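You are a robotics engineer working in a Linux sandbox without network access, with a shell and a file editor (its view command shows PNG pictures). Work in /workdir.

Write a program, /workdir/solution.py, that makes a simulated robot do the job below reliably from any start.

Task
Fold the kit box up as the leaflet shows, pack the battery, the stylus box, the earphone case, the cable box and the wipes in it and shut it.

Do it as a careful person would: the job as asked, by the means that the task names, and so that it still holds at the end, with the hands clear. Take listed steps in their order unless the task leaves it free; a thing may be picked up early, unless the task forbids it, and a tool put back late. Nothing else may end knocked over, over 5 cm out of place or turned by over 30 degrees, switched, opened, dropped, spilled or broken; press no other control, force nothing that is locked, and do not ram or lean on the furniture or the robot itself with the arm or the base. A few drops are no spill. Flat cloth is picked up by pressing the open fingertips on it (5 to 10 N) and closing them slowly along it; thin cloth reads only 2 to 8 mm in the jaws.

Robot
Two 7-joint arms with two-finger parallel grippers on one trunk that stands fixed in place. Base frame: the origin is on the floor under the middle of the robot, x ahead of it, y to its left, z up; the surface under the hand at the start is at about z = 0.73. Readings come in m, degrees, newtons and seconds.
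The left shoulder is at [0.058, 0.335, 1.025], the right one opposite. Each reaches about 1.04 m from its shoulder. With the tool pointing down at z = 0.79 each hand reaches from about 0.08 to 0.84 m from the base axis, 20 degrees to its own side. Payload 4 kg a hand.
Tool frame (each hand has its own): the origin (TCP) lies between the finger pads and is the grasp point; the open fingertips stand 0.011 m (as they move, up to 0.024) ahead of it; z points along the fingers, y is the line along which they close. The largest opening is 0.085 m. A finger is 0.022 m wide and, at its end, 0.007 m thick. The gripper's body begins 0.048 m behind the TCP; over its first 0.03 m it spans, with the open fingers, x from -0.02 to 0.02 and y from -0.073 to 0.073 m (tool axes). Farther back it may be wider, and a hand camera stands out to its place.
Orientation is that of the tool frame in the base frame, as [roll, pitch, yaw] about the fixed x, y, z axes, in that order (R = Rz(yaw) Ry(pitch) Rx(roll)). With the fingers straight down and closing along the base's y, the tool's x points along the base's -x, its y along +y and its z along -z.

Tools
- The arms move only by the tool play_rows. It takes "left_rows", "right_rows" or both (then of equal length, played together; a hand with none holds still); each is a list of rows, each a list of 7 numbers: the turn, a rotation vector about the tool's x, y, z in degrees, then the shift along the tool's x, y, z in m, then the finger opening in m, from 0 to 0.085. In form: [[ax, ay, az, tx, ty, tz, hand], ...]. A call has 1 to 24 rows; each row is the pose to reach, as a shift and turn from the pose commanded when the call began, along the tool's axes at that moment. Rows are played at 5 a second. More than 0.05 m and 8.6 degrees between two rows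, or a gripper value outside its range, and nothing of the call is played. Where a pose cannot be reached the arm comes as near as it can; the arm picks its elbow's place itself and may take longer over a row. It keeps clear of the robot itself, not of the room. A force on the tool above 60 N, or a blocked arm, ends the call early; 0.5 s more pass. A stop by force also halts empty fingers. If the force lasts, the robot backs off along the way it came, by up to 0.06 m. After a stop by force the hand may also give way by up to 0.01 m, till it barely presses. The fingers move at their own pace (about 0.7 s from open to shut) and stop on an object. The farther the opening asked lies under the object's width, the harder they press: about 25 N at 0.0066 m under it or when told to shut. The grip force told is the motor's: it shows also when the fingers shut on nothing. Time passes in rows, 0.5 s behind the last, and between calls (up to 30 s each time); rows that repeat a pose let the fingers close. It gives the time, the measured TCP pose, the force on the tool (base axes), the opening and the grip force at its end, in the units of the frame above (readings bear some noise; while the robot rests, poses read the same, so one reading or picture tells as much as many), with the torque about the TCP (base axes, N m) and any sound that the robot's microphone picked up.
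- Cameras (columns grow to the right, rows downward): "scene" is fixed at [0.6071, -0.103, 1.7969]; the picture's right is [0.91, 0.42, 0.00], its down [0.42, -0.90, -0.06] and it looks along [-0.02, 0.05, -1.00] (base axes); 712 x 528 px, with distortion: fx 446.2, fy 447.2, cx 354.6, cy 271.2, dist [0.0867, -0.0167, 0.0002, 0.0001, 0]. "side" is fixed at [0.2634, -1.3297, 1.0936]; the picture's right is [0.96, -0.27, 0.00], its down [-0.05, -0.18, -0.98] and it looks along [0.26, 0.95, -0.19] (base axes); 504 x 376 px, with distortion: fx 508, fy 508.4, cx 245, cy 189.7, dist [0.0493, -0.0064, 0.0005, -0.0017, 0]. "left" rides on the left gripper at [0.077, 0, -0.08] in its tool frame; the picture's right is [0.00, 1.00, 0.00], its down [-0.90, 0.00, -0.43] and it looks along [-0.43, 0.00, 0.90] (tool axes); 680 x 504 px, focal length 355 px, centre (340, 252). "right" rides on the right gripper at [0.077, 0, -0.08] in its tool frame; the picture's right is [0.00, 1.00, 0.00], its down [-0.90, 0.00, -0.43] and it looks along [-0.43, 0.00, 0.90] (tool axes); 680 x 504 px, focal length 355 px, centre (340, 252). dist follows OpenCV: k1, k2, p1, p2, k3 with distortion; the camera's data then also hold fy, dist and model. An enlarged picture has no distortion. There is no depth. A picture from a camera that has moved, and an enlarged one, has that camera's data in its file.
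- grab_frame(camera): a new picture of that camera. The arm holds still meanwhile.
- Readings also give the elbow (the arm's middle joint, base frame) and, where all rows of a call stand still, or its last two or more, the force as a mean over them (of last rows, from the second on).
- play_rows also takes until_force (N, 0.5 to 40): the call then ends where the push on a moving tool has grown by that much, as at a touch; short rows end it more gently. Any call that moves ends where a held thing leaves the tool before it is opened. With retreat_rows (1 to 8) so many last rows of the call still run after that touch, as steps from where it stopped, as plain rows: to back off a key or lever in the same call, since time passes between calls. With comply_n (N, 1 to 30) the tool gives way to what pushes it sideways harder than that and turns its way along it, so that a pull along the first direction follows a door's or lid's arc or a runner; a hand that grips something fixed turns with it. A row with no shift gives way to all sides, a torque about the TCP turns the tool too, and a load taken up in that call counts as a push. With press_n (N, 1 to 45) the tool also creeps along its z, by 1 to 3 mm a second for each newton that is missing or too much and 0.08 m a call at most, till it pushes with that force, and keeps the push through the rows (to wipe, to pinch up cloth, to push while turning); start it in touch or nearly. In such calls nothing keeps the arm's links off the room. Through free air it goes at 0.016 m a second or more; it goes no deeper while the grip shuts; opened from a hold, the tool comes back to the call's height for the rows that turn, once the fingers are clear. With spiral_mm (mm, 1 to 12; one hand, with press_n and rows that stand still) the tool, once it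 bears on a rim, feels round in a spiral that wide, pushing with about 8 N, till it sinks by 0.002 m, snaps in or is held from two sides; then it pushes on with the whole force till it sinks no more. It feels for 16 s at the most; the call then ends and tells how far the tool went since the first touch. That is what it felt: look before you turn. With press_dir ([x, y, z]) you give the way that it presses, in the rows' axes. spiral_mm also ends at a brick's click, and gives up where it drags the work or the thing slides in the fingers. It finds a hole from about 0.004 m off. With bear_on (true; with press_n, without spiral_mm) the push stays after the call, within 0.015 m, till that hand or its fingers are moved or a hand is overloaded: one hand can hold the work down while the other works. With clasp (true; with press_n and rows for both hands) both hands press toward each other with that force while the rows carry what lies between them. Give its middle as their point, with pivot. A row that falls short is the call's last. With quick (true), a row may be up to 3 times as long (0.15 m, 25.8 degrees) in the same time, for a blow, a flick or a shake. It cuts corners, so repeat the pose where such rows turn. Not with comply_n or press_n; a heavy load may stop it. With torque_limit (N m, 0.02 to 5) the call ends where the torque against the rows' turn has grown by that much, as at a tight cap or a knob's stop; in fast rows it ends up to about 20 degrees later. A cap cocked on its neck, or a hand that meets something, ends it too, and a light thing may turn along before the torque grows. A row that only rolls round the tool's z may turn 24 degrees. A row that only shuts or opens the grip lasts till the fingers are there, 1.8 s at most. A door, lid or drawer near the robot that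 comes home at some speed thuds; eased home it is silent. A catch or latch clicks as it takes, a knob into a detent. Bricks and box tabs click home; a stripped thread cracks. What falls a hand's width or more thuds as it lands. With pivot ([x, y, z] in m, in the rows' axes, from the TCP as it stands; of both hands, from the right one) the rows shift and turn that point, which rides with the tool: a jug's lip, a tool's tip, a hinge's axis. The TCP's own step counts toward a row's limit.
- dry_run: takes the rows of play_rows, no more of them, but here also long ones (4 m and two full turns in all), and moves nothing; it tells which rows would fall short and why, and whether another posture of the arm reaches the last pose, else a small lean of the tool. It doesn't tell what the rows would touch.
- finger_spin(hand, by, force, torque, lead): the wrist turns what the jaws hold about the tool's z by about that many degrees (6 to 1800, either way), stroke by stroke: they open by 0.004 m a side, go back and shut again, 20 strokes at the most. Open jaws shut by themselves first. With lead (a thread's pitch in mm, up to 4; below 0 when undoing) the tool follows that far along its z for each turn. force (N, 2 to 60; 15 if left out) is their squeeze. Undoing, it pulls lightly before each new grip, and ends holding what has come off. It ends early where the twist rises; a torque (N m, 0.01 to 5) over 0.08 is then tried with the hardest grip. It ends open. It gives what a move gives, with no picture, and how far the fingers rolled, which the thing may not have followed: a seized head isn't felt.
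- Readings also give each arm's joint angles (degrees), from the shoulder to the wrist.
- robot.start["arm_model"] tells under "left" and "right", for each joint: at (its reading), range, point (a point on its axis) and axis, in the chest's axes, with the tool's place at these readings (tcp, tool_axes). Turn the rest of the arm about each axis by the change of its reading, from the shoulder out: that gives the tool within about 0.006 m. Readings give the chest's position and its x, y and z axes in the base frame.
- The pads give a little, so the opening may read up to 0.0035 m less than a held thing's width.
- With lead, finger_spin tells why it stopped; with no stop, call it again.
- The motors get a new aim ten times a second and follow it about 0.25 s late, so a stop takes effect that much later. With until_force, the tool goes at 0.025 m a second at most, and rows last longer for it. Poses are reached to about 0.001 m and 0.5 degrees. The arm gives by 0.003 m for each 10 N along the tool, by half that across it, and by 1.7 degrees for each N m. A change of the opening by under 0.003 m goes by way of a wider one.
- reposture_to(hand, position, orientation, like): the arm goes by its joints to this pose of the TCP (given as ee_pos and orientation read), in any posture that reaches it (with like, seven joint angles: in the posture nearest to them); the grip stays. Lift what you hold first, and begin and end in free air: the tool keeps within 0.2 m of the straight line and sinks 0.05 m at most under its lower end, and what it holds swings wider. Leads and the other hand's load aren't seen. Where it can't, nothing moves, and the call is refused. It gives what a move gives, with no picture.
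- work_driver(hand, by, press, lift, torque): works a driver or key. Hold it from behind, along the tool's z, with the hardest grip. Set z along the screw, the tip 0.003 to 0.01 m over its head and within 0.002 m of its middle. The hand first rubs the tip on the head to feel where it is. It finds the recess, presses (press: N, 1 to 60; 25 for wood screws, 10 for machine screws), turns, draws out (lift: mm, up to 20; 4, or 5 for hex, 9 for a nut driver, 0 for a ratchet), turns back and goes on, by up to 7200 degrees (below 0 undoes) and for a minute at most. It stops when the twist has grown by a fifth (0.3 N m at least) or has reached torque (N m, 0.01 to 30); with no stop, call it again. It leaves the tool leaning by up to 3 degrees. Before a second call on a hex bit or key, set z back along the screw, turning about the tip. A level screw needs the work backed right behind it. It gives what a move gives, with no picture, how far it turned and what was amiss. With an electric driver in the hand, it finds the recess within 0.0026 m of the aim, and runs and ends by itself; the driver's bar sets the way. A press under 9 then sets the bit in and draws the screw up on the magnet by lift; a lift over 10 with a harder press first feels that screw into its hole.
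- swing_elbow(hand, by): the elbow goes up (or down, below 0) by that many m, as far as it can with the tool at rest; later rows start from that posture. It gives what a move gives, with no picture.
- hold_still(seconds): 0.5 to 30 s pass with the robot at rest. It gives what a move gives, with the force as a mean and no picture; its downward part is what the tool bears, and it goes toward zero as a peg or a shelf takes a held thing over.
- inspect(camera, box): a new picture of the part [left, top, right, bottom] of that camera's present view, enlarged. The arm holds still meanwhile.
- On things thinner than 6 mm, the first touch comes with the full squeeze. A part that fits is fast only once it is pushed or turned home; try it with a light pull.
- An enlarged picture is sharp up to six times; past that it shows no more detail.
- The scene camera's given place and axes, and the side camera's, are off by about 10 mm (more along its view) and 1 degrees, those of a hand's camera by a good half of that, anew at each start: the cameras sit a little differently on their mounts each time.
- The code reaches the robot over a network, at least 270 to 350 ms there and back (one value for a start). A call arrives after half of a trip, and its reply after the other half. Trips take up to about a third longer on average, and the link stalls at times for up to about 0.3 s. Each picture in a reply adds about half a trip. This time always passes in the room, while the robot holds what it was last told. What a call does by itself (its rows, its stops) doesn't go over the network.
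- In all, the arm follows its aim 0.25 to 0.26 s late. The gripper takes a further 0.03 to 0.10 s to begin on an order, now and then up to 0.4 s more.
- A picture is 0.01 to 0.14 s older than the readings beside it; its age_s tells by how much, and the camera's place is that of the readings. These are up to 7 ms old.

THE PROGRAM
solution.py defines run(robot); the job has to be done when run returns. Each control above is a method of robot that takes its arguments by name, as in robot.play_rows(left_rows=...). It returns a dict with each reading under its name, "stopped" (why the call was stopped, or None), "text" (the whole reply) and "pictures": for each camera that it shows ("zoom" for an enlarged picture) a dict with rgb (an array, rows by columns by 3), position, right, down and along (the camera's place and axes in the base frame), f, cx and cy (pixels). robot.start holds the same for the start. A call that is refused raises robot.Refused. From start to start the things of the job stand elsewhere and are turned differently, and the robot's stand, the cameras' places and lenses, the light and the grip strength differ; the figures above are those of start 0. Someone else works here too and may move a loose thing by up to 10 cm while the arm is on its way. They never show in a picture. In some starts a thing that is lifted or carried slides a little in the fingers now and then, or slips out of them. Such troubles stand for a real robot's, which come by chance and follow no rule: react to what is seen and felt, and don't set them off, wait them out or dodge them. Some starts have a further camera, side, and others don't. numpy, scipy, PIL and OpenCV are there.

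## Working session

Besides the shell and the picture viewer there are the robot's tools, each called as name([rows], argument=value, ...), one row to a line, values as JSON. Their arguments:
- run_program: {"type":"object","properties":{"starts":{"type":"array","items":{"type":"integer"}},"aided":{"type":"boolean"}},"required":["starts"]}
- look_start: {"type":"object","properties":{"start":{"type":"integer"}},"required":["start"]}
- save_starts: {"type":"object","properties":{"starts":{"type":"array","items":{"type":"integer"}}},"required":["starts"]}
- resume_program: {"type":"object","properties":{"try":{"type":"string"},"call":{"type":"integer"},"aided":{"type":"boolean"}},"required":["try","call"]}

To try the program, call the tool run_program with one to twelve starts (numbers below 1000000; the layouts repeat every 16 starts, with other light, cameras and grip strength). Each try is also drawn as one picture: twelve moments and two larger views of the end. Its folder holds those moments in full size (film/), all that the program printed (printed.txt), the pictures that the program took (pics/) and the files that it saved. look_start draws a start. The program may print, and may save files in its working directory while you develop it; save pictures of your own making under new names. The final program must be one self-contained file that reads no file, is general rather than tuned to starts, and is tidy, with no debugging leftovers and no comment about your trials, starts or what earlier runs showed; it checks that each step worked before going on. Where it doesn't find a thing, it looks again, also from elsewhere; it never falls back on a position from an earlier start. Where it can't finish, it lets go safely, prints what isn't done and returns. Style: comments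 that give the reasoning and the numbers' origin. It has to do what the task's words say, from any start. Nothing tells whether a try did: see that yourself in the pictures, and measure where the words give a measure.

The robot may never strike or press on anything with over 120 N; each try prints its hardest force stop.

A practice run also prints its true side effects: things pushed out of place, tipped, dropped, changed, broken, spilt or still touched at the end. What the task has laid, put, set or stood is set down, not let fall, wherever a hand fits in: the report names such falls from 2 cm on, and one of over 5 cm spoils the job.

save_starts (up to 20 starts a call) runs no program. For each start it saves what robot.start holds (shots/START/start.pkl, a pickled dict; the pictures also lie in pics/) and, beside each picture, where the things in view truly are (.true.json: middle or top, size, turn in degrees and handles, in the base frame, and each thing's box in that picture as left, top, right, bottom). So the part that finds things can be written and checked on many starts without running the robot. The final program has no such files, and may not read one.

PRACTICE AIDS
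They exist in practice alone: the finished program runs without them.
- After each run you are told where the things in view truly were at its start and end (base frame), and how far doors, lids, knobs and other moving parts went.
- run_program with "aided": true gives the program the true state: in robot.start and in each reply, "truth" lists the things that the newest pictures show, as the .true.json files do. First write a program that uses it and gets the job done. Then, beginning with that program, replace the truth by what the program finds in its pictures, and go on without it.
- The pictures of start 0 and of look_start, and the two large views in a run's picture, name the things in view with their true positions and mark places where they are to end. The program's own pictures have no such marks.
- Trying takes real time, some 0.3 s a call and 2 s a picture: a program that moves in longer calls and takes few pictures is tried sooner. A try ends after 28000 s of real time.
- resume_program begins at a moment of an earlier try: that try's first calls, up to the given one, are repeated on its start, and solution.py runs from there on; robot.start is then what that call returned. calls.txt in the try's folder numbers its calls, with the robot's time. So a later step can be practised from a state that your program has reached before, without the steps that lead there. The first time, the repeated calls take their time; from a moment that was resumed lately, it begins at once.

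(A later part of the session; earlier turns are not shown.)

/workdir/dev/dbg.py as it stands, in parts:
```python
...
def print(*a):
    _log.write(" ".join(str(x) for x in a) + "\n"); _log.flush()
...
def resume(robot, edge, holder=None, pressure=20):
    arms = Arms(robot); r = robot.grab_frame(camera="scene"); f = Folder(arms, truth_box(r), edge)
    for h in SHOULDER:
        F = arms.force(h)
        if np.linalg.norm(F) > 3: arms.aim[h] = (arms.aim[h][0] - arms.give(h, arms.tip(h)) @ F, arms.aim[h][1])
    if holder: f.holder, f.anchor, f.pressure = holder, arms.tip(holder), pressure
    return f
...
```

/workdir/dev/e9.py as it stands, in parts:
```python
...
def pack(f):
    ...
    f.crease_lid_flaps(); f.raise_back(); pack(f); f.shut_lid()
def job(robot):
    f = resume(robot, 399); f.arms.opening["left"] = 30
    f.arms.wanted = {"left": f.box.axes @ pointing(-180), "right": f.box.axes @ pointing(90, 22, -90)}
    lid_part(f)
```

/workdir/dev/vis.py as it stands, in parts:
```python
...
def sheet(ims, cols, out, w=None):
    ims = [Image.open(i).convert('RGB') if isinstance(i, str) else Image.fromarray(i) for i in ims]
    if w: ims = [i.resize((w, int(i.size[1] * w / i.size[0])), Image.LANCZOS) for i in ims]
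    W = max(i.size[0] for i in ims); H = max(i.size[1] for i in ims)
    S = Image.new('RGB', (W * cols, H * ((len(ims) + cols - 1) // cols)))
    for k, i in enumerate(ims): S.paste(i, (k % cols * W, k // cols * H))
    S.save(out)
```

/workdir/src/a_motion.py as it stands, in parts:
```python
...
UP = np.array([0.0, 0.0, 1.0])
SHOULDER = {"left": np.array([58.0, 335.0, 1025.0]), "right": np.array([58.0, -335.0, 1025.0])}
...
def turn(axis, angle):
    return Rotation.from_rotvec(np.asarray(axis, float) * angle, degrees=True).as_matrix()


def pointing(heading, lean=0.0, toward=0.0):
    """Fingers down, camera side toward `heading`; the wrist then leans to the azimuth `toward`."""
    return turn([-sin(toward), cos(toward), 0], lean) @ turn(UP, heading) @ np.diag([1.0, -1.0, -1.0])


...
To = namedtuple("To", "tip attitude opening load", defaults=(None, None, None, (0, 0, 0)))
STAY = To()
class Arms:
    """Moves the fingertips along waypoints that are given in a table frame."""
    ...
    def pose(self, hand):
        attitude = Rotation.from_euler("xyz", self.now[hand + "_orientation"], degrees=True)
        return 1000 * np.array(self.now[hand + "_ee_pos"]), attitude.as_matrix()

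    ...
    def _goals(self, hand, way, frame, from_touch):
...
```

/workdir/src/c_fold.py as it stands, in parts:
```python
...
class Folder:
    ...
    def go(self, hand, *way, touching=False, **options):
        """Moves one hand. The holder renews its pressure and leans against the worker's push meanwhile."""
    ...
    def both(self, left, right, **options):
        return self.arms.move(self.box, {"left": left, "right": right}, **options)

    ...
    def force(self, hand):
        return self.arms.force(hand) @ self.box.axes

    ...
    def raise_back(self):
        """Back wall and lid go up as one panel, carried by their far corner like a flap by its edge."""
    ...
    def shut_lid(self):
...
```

```bash
cd /workdir && python3 -c "
import sys,glob; sys.path.insert(0,'dev')
from vis import *
f=sorted(glob.glob('runs/026_start12/film/*.png')); print(f)
sheet([f[i] for i in (5,7,9,11)],2,'tmp.png',800)
"; cat dev/kin.py | head -60
```

```text
['runs/026_start12/film/00_171s.png', 'runs/026_start12/film/01_181s.png', 'runs/026_start12/film/02_203s.png', 'runs/026_start12/film/03_213s.png', 'runs/026_start12/film/04_225s.png', 'runs/026_start12/film/05_239s.png', 'runs/026_start12/film/06_258s.png', 'runs/026_start12/film/07_274s.png', 'runs/026_start12/film/08_299s.png', 'runs/026_start12/film/09_306s.png', 'runs/026_start12/film/10_340s.png', 'runs/026_start12/film/11_353s.png']
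import numpy as np, pickle
from scipy.spatial.transform import Rotation as Rot
MODEL = pickle.load(open('/workdir/shots/9/start.pkl', 'rb'))['arm_model']
CHEST = np.array([0, 0, 1.0248])
def fk(h, q, model=MODEL):
    m = model[h]; R = np.eye(3); t = np.zeros(3); ax = []; pt = []
    for i in range(7):
        a = R @ np.array(m['axis'][i]); a /= np.linalg.norm(a); p = R @ np.array(m['point'][i]) + t
        ax.append(a); pt.append(p + CHEST)
        Q = Rot.from_rotvec(a * np.radians(q[i] - m['at'][i])).as_matrix()
        R = Q @ R; t = Q @ (t - p) + p
    return R @ np.array(m['tcp']) + t + CHEST, R @ np.array(m['tool_axes']).T, np.array(ax), np.array(pt)
def jac(h, q):
    p, R, ax, pt = fk(h, q)
    return np.vstack([np.cross(ax, p - pt).T, ax.T]), p, R
```

View /workdir/tmp.png

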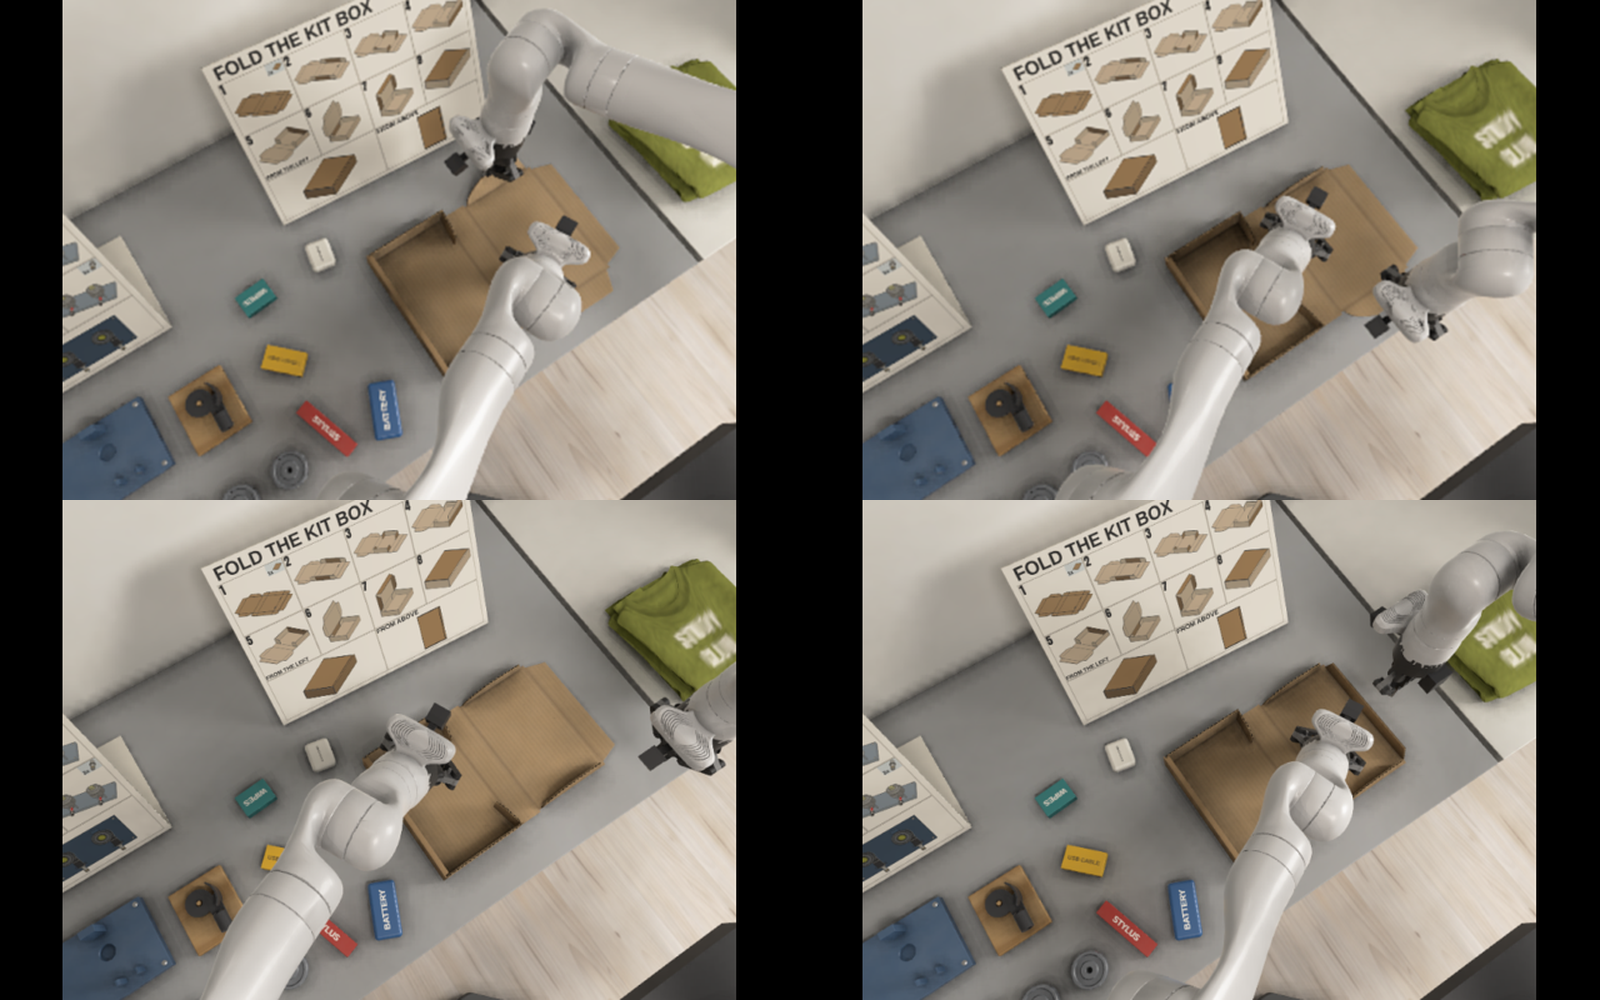

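```bash
cd /workdir && tail -2 runs/026_start12/calls.txt; python3 - <<'E'
s=open('dev/e9.py').read()
s=s[:s.index('def job(robot)')]
open('dev/e9.py','w').write(s)
open('dev/e10.py','w').write(s+'''def job(robot):
    f = resume(robot, 399); arms = f.arms
    arms.wanted = {"left": arms.pose("left")[1], "right": f.box.axes @ pointing(0)}
    tip = f.tip("left"); keep = Arms.give
    for name, C in (("coupled", 0.28), ("straight", 0.0)):
        Arms.give = staticmethod(lambda hand, point, C=C: (lambda ax: ax @ np.array([[0.7, 0, C], [0, 0.78, 0], [C, 0, 0.7]]) @ ax.T)(turn(UP, math.degrees(math.atan2(*(point - SHOULDER[hand])[1::-1])))))
        for load in (20, 28, 34, 40, 46, 52):
            g = arms._goals("left", [To(tip, load=UP * load)], f.box, False)[-1]
            f.go("left", To(tip, load=UP * load), STAY, step=12)
            p, a = arms.pose("left")
            print(name, load, np.round(g[0] - p, 1), "%.1f" % np.linalg.norm(g[0] - p), "ang %.1f" % np.degrees(Rotation.from_matrix(g[1] @ a.T).magnitude()), np.round(arms.force("left"), 1), np.round(f.tip("left"), 1), arms.now["stopped"])
            if arms.now["stopped"]: print(arms.now["text"][:700]); break
        f.go("left", To(tip + UP * 5), STAY)
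    Arms.give = staticmethod(keep)
    f.both([To((-10, -150, 90)), To((-20, 0, 110))], [To((0, -325, 80))]); f.measure()
    f.raise_back(); pack(f); f.shut_lid()
''')
E
dev/mk e10
```

```text
152 350.9 s play_rows
153 353.1 s play_rows
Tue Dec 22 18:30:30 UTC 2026
```

resume_program(try="runs/026_start12", call=153, aided=true)

```text
start 12: the program ran to its end; ended at 561 s after 107 calls; force stops 0; side effects: none; picture: runs/027_start12/film.png
truly, at the start (base frame, m): kit box middle [0.6, -0.242, 0.731], turned -177.0 degrees; battery middle [0.477, -0.01, 0.739], turned -114.0 degrees; kit box inside top [0.6, -0.243, 0.733], turned -177.0 degrees; stylus box middle [0.503, 0.081, 0.738], turned 108.0 degrees; earphone case middle [0.752, -0.057, 0.739], turned -101.0 degrees; cable box middle [0.63, 0.084, 0.739], turned 135.0 degrees; wipes middle [0.746, 0.072, 0.738], turned 4.0 degrees; grey castor wheel middle [0.483, 0.158, 0.739], turned -90.0 degrees; castor body middle [0.624, 0.218, 0.757], turned -90.0 degrees; grey castor wheel middle [0.483, 0.242, 0.739], turned -90.0 degrees; body rest middle [0.63, 0.218, 0.745], turned -90.0 degrees; castor stem middle [0.483, 0.315, 0.758], turned -90.0 degrees; kit box right side middle [0.461, -0.249, 0.731], turned to 0.0 degrees (shut 90.0, open 0.0); kit box right back ear middle [0.467, -0.348, 0.731], turned to 0.0 degrees (shut 90.0, open 0.0); brake disc middle [0.467, 0.358, 0.752], turned -90.0 degrees; kit box right front ear middle [0.456, -0.147, 0.731], turned to -0.0 degrees (shut 90.0, open 0.0)
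truly, at the end (base frame, m): kit box middle [0.584, -0.199, 0.731], turned -179.0 degrees; battery middle [0.531, -0.236, 0.742], turned -88.0 degrees; kit box inside top [0.584, -0.201, 0.733], turned -179.0 degrees; stylus box middle [0.633, -0.241, 0.741], turned 91.0 degrees; earphone case middle [0.519, -0.172, 0.742], turned -178.0 degrees; cable box middle [0.648, -0.185, 0.742], turned -178.0 degrees; wipes middle [0.583, -0.177, 0.741], turned 1.0 degrees; kit box right front ear middle [0.494, -0.128, 0.754], turned to 89.6 degrees (shut 90.0, open 0.0); kit box wall top middle [0.582, -0.125, 0.777], turned to 88.7 degrees (shut 90.0, open 0.0); kit box front wall middle [0.582, -0.122, 0.754], turned to 89.3 degrees (shut 90.0, open 0.0); kit box inner wall middle [0.582, -0.129, 0.755], turned to 90.4 degrees (shut 90.0, open 0.0); kit box left side middle [0.7, -0.196, 0.754], turned to 89.5 degrees (shut 90.0, open 0.0); kit box left front ear middle [0.67, -0.123, 0.754], turned to 89.6 degrees (shut 90.0, open 0.0); kit box left back ear middle [0.677, -0.267, 0.754], turned to 96.3 degrees (shut 90.0, open 0.0); kit box right side middle [0.467, -0.202, 0.754], turned to 89.5 degrees (shut 90.0, open 0.0); kit box back wall middle [0.586, -0.298, 0.731], turned to 0.0 degrees (shut 90.0, open 0.0)
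truly, parts that move: kit box right side turns from 90 (shut) to 0 (open) degrees: 0 at the start, 0 to 89.8 on the way, 89.5 at the end; kit box right back ear turns from 90 (shut) to 0 (open) degrees: 0 at the start, 0 to 100.9 on the way, 100.7 at the end; kit box right front ear turns from 90 (shut) to 0 (open) degrees: -0 at the start, -0 to 89.6 on the way, 89.6 at the end; kit box wall top turns from 90 (shut) to 0 (open) degrees: 93 at the start, 88.7 to 93 on the way, 88.7 at the end; kit box inner wall turns from 90 (shut) to 0 (open) degrees: 86 at the start, 86 to 90.4 on the way, 90.4 at the end; kit box front wall turns from 90 (shut) to 0 (open) degrees: 89.4 at the start, 89.3 to 89.6 on the way, 89.3 at the end; kit box left side turns from 90 (shut) to 0 (open) degrees: 89.8 at the start, 89.5 to 89.8 on the way, 89.5 at the end; kit box left back ear turns from 90 (shut) to 0 (open) degrees: 96.5 at the start, 96.3 to 96.5 on the way, 96.3 at the end
```

```bash
cd /workdir && dev/last
```

```text
== runs/027_start12
coupled 20 [ -3.2   4.2 -13.5] 14.5 ang 1.2 [ 0.5 -1.6 11.1] [  -7.6 -186.5    2.5] None
coupled 28 [ -4.5   5.9 -18.9] 20.3 ang 1.6 [ 1.7 -2.7 14.8] [  -7.5 -186.5    2.3] None
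coupled 34 [ -5.4   7.2 -23. ] 24.7 ang 1.9 [ 0.1 -1.6 20.4] [  -7.5 -186.5    2.2] None
coupled 40 [ -6.3   8.5 -27.1] 29.1 ang 2.3 [ 1.3 -3.2 22.3] [  -7.5 -186.5    2.2] None
coupled 46 [ -7.1   9.6 -31.2] 33.4 ang 2.8 [ 0.9 -4.  25.5] [  -7.6 -186.4    2.1] None
STOP stopped in row 2 (left hand): the arm was blocked; the commanded pose is now the measured one
coupled 52 [ -7.8  10.2 -36. ] 38.2 ang 3.2 [ 0.4 -1.3  3.2] [  -7.8 -185.7    2.8] stopped in row 2 (left hand): the arm was blocked; the commanded pose is now the measured one
time: 362.0
left_ee_pos: [0.5694, -0.3651, 0.7582]
left_orientation: [-178.9, -40.5, -63.9]
left_ft_force: [0.4, -1.3, 3.2]
left_wrist_torque: [-0.04, 0.0, 0.01]
left_gripper_width: 0.0001
left_finger_force: 29.0
left_joint angles: [40.3, 74.9, -31.3, 50.4, 43.3, 21.9, -10.7]
left_elbow: [0.3742, 0.0695, 1.1355]
right_ee_pos: [0.5872, -0.5058, 0.7836]
right_orientation: [-179.9, -0.1, 1.1]
right_ft_force: [0.5, 0.4, 0.1]
right_wrist_torque: [0.01, 0.02, 0.0]
right_gripper_width: 0.0002
right_finger_force: 31.1
right_joint angles: [-34.8, 53.5, -30.2, 81.0, 30.1, 53.5, -2.1]
right_elbow: [0.3345, -0.5297, 1.2768]
left joints allow a turn about the tool's z of: [200.0, -220.0]
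chest position: 
straight 20 [ -1.1   2.1 -13.5] 13.7 ang 0.9 [-2.   3.6 11.6] [  -6.3 -188.8    2.4] None
straight 28 [ -2.    3.5 -18.9] 19.3 ang 1.2 [-3.9  5.4 15.8] [  -5.4 -190.3    2.2] None
straight 34 [ -2.7   4.4 -23.1] 23.7 ang 1.4 [-4.7  5.8 19.5] [  -4.7 -191.3    2.3] None
straight 40 [ -3.1   4.7 -27.2] 27.8 ang 1.5 [-5.2  6.8 22.4] [  -4.4 -191.7    2.2] None
straight 46 [ -3.7   5.7 -31.4] 32.1 ang 1.8 [-6.8  8.2 27.5] [  -3.8 -192.8    2.2] None
straight 52 [ -4.5   6.2 -35.6] 36.4 ang 2.0 [-6.5  9.4 32. ] [  -3.  -193.3    2.2] None
    measure: err [ 2. -3.] 0.0
pin l [-20.3  21.4   2.6] F [ 0.9 -3.5 13. ] w0.1  t381
edge r [   0.3 -275.6   -0.1] F [ -1.  -10.5   6.7] w0.2  t386
arc r [  -1.6 -172.6  160.8] F [-1.4  0.  -0.1] w0.2  t394
    pried FW=89 IW=89 LBE=96 LS=90 RBE=101 RFE=90 RS=90 WT=90 err [-0.  2.] 0.0
back r [ -1.3 -74.2 169.7] F [-0.1 -0.8  0.4] w0.2  t398
    back FW=89 IW=89 LBE=96 LS=90 RBE=101 RFE=90 RS=90 WT=90 err [-0.  2.] 0.0
    rest FW=89 IW=89 LBE=96 LS=90 RBE=101 RFE=90 RS=90 WT=90 err [-0.  2.] 0.0
battery right -24.0 1.0728814190875517 0
  grip 44.0 [ 0.7 -1.3  0.9]
  lifted 44.0 [ 0.   0.6 -1.3]
  down [-52.6 -33.7   8.6] [ 0.3 -0.4  0.5]
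stylus box right 198.0 181.07288141908757 0
  grip 23.599999999999998 [-0.6 -0.6  0.1]
  lifted 23.599999999999998 [-0.6 -0.5 -0.3]
  down [ 47.7 -40.6   6.5] [-0.1  1.  -0.9]
earphone case left -11.0 -88.92711858091245 20
  grip 42.1 [ 3.1  0.  -0. ]
  lifted 42.1 [ 0.3  0.3 -0.5]
  down [-63.7  26.7   6.7] [-0.2 -0.1 -0.4]
cable box right 45.0 91.07288141908755 4
  grip 37.8 [-0.9  0.1  0.9]
  lifted 37.8 [0.4 0.1 0.1]
  down [64.4 15.2  7.8] [ 0.4 -0.   0.1]
wipes left -86.0 -88.92711858091245 16
  grip 39.9 [ 1.1 -1.4 -0.1]
  lifted 39.9 [ 0.5 -0.3 -1. ]
  down [ 0.6 23.3  5.7] [ 0.3 -0.   0.3]
    measure: err [-0.  2.] 0.0
battery [-53. -36.  12.] -88.0 0
stylus box [ 48. -43.  11.] 91.0 0
earphone case [-64.  27.  12.] -178.0 0
cable box [64. 14. 12.] -179.0 0
wipes [ 0. 22. 11.] 1.0 0
e72 r [ 36.1 -46.4 167.1] F [-0.2 -0.5  0.3] w0.0  t531
    e72 FW=90 IW=90 LBE=96 LS=90 RBE=101 RFE=90 RS=90 WT=90 err [ 1. -2.] 0.0
    backed FW=89 IW=90 LBE=96 LS=90 RBE=101 RFE=90 RS=90 WT=89 err [ 1. -2.] 0.0
close r [ 35.9   5.8 122.6] F [ 0.2 -0.   0.2] w0.0  t539
    close FW=89 IW=90 LBE=96 LS=90 RBE=101 RFE=90 RS=90 WT=89 err [ 1. -2.] 0.0
close r [35.4 23.1 87.7] F [-0.8 -0.5  0.3] w0.0  t543
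    close FW=89 IW=90 LBE=96 LS=90 RBE=101 RFE=90 RS=90 WT=89 err [ 1. -2.] 0.0
close r [34.4 30.  66.9] F [-0.8 -0.5  0.4] w0.0  t546
    close FW=89 IW=90 LBE=96 LS=90 RBE=101 RFE=90 RS=90 WT=89 err [ 1. -2.] 0.0
close r [34.9 34.5 52.7] F [0.2 0.6 0.4] w0.0  t548
    close FW=89 IW=90 LBE=96 LS=90 RBE=101 RFE=90 RS=90 WT=89 err [ 1. -2.] 0.0
close r [32.7 40.  43. ] F [0.  0.  0.5] w0.0  t551
    close FW=89 IW=90 LBE=96 LS=90 RBE=101 RFE=90 RS=90 WT=89 err [ 1. -2.] 0.0
close r [31.1 39.4 35.6] F [ 0.1 -1.   0.9] w0.0  t554
    close FW=89 IW=90 LBE=96 LS=90 RBE=101 RFE=90 RS=90 WT=89 err [ 1. -2.] 0.0
    end FW=89 IW=90 LBE=96 LS=90 RBE=101 RFE=90 RS=90 WT=89 err [ 1. -2.] 0.0
```

```bash
cd /workdir && ls && ls src dev runs && cat src/a_motion.py
```

```text
dev
pics
runs
shots
solution.py
src
start0
tmp.png
dev:
dbg.py
e1.py
e10.py
e2.py
e3.py
e4.py
e5.py
e6.py
e7.py
e8.py
e9.py
fitc.py
kin.py
last
layouts.py
lib.py
mk
prim.py
vis.py

runs:
002_start1
003_start14
004_start14
005_start14
006_start14
007_start14
008_start14
009_start14
010_start14
011_start9
012_start9
013_start9
014_start9
015_start6
015_start9
016_start6
016_start9
017_start6
017_start9
018_start12
018_start3
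018_start6
018_start9
019_start6
020_start12
020_start3
020_start6
021_start12
021_start3
021_start6
022_start12
022_start13
022_start3
023_start12
024_start12
025_start12
026_start12
027_start12

src:
a_motion.py
c_fold.py
d_pack.py
import math
from collections import namedtuple

import cv2
import numpy as np
from scipy.optimize import least_squares
from scipy.spatial.transform import Rotation

# Lengths are in mm, angles in degrees and forces in N; metres appear only in calls to the robot.
TABLE = 730.0
UP = np.array([0.0, 0.0, 1.0])
SHOULDER = {"left": np.array([58.0, 335.0, 1025.0]), "right": np.array([58.0, -335.0, 1025.0])}


class Trouble(Exception):
    """A step did not work and cannot be mended."""


def vec(*values):
    return np.array(values, float)


def sin(angle):
    return math.sin(math.radians(angle))


def cos(angle):
    return math.cos(math.radians(angle))


def turn(axis, angle):
    return Rotation.from_rotvec(np.asarray(axis, float) * angle, degrees=True).as_matrix()


def pointing(heading, lean=0.0, toward=0.0):
    """Fingers down, camera side toward `heading`; the wrist then leans to the azimuth `toward`."""
    return turn([-sin(toward), cos(toward), 0], lean) @ turn(UP, heading) @ np.diag([1.0, -1.0, -1.0])


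def finger_reach(opening):
    """How far the fingertips stand ahead of the TCP: 57 mm links swing them from 24 (shut) to 11 (open)."""
    return math.sqrt(57.0 ** 2 - (opening / 2 - 6.5) ** 2) - 32.7


def lowest_corner(attitude, opening):
    """How far below the middle of the fingertips their lowest corner lies (pads 22 mm wide, 6 thick)."""
    return 11 * abs(attitude[2, 0]) + (6 + opening / 2) * abs(attitude[2, 1])


def lean_for_reach(hand, tip, attitude):
    """Leans the tool about its tip just enough to keep the wrist 262 to 708 mm from the shoulder.

    The arm's own limits, from its model, are 243 and 735 mm; the wrist lies 333 mm behind the tip.
    A lean about the line along which the jaws close leaves the pads upright, so that one is preferred.
    """
    for _ in range(100):
        out = tip - 333 * attitude[:, 2] - SHOULDER[hand]
        span = np.linalg.norm(out)
        if 262 <= span <= 708:
            break
        axis = vec(-out[1], out[0], 0)
        axis = axis + 15 * attitude[:, 1] * (axis @ attitude[:, 1])
        attitude = turn(axis / np.linalg.norm(axis), 0.5 if span < 262 else -0.5) @ attitude
    return attitude


class Frame:
    """A frame on the table top: its origin in base x, y and its yaw."""

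    def __init__(self, x=0.0, y=0.0, yaw=0.0):
        self.origin = vec(x, y, TABLE)
        self.yaw = yaw

    @property
    def axes(self):
        return turn(UP, self.yaw)

    def to_base(self, point):
        return self.origin + np.asarray(point, float) @ self.axes.T

    def to_local(self, point):
        return (np.asarray(point, float) - self.origin) @ self.axes


# A waypoint: where the fingertips are to be, the tool's attitude, the opening, and the force that is
# expected on the fingertips there. What is None stays as it was; STAY repeats the pose for one row.
To = namedtuple("To", "tip attitude opening load", defaults=(None, None, None, (0, 0, 0)))
STAY = To()


class Arms:
    """Moves the fingertips along waypoints that are given in a table frame."""

    def __init__(self, robot):
        self.robot = robot
        self.now = robot.start
        self.aim, self.wanted, self.opening = {}, {}, {}
        for hand in SHOULDER:
            self.take_aim(hand)
            self.wanted[hand] = self.aim[hand][1]
            self.opening[hand] = min(85.0, max(0.0, self.width(hand)))

    def pose(self, hand):
        attitude = Rotation.from_euler("xyz", self.now[hand + "_orientation"], degrees=True)
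        return 1000 * np.array(self.now[hand + "_ee_pos"]), attitude.as_matrix()

    def width(self, hand):
        return 1000 * self.now[hand + "_gripper_width"]

    def force(self, hand):
        return np.array(self.now[hand + "_ft_force"], float)

    def tip(self, hand):
        position, attitude = self.pose(hand)
        opening = self.width(hand)
        return position + attitude[:, 2] * finger_reach(opening) - UP * lowest_corner(attitude, opening)

    def take_aim(self, hand):
        self.aim[hand] = self.pose(hand)

    @staticmethod
    def give(hand, point):
        """The arm's measured compliance (mm/N); a lift also swings the tip away from the shoulder."""
        out = point - SHOULDER[hand]
        axes = turn(UP, math.degrees(math.atan2(out[1], out[0])))
        return axes @ np.array([[0.7, 0, 0.28], [0, 0.78, 0], [0.28, 0, 0.7]]) @ axes.T

    def _goals(self, hand, way, frame, from_touch):
        position, attitude = self.aim[hand]
        opening, bias = self.opening[hand], 0.0

        def aim_for(tip, load):
            middle = tip + UP * lowest_corner(attitude, opening)
            return middle - attitude[:, 2] * finger_reach(opening) - self.give(hand, tip) @ load

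        if from_touch:
            bias = position - aim_for(self.tip(hand), self.force(hand))
        goals = [(position, attitude, opening)]
        for point in way:
            if point.attitude is not None:
                self.wanted[hand] = frame.axes @ point.attitude
            if point.opening is not None:
                opening = point.opening
            if point.tip is not None:
                tip = frame.to_base(point.tip)
                attitude = lean_for_reach(hand, tip, self.wanted[hand])
                position = aim_for(tip, frame.axes @ np.asarray(point.load, float)) + bias
            goals.append((position, attitude, opening))
        return goals

    def move(self, frame, ways, step=45.0, touching=(), **options):
        """Plays the hands' waypoints side by side in rows of at most `step` mm and 8 degrees.

        The arm is soft, so it is aimed past each point by what the point's load will bend it.
        For the hands in `touching`, the compliance model's present error is taken out of the whole way.
        Returns False if a force ended the move early.
        """
        count = max(len(way) for way in ways.values())
        goals = {hand: self._goals(hand, list(way) + [STAY] * (count - len(way)), frame, hand in touching)
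                 for hand, way in ways.items()}
        poses = {hand: [] for hand in ways}
        for leg in range(count):
            legs = {hand: (*goals[hand][leg][:2], *goals[hand][leg + 1]) for hand in ways}
            swings = {hand: Rotation.from_matrix(a1 @ a0.T).as_rotvec(degrees=True)
                      for hand, (_, a0, _, a1, _) in legs.items()}
            rows = max(max(np.linalg.norm(p1 - p0) / step, np.linalg.norm(swings[hand]) / 8.0)
                       for hand, (p0, _, p1, _, _) in legs.items())
            rows = max(1, math.ceil(rows - 1e-6))
            for hand, (p0, a0, p1, _, opening) in legs.items():
                poses[hand] += [(p0 + (p1 - p0) * k / rows, turn(swings[hand], k / rows) @ a0, opening)
                                for k in range(1, rows + 1)]
        for first in range(0, len(next(iter(poses.values()))), 24):
            if not self._play({hand: rows[first:first + 24] for hand, rows in poses.items()}, options):
                return False
        return True

    def _play(self, poses, options):
        rows = {}
        for hand, way in poses.items():
            p0, a0 = self.aim[hand]
            rows[hand + "_rows"] = [[*Rotation.from_matrix(a0.T @ a).as_rotvec(degrees=True).tolist(),
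                                     *(a0.T @ (p - p0) / 1000).tolist(), opening / 1000] for p, a, opening in way]
        self.now = self.robot.play_rows(**rows, **options)
        short = [key + str(self.now[key]) for key in self.now if "out of reach" in key]
        for hand, way in poses.items():
            self.aim[hand], self.opening[hand] = way[-1][:2], way[-1][2]
        if short or self.now["stopped"]:
            for hand in SHOULDER:
                self.take_aim(hand)
        if short:
            raise Trouble(short[0])
        return not self.now["stopped"]

    def home(self):
        """Elbows up and outward, the last joints near the middle of their range at heading 0."""
        for hand, position in (("left", [0.40, 0.25, 1.02]), ("right", [0.40, -0.25, 1.02])):
            self.now = self.robot.reposture_to(hand=hand, position=position, orientation=[180, 0, 0],
                                               like=[-20, 23, -54, 98, 19, 70, -38])
            self.take_aim(hand)
            self.wanted[hand] = pointing(0)
```

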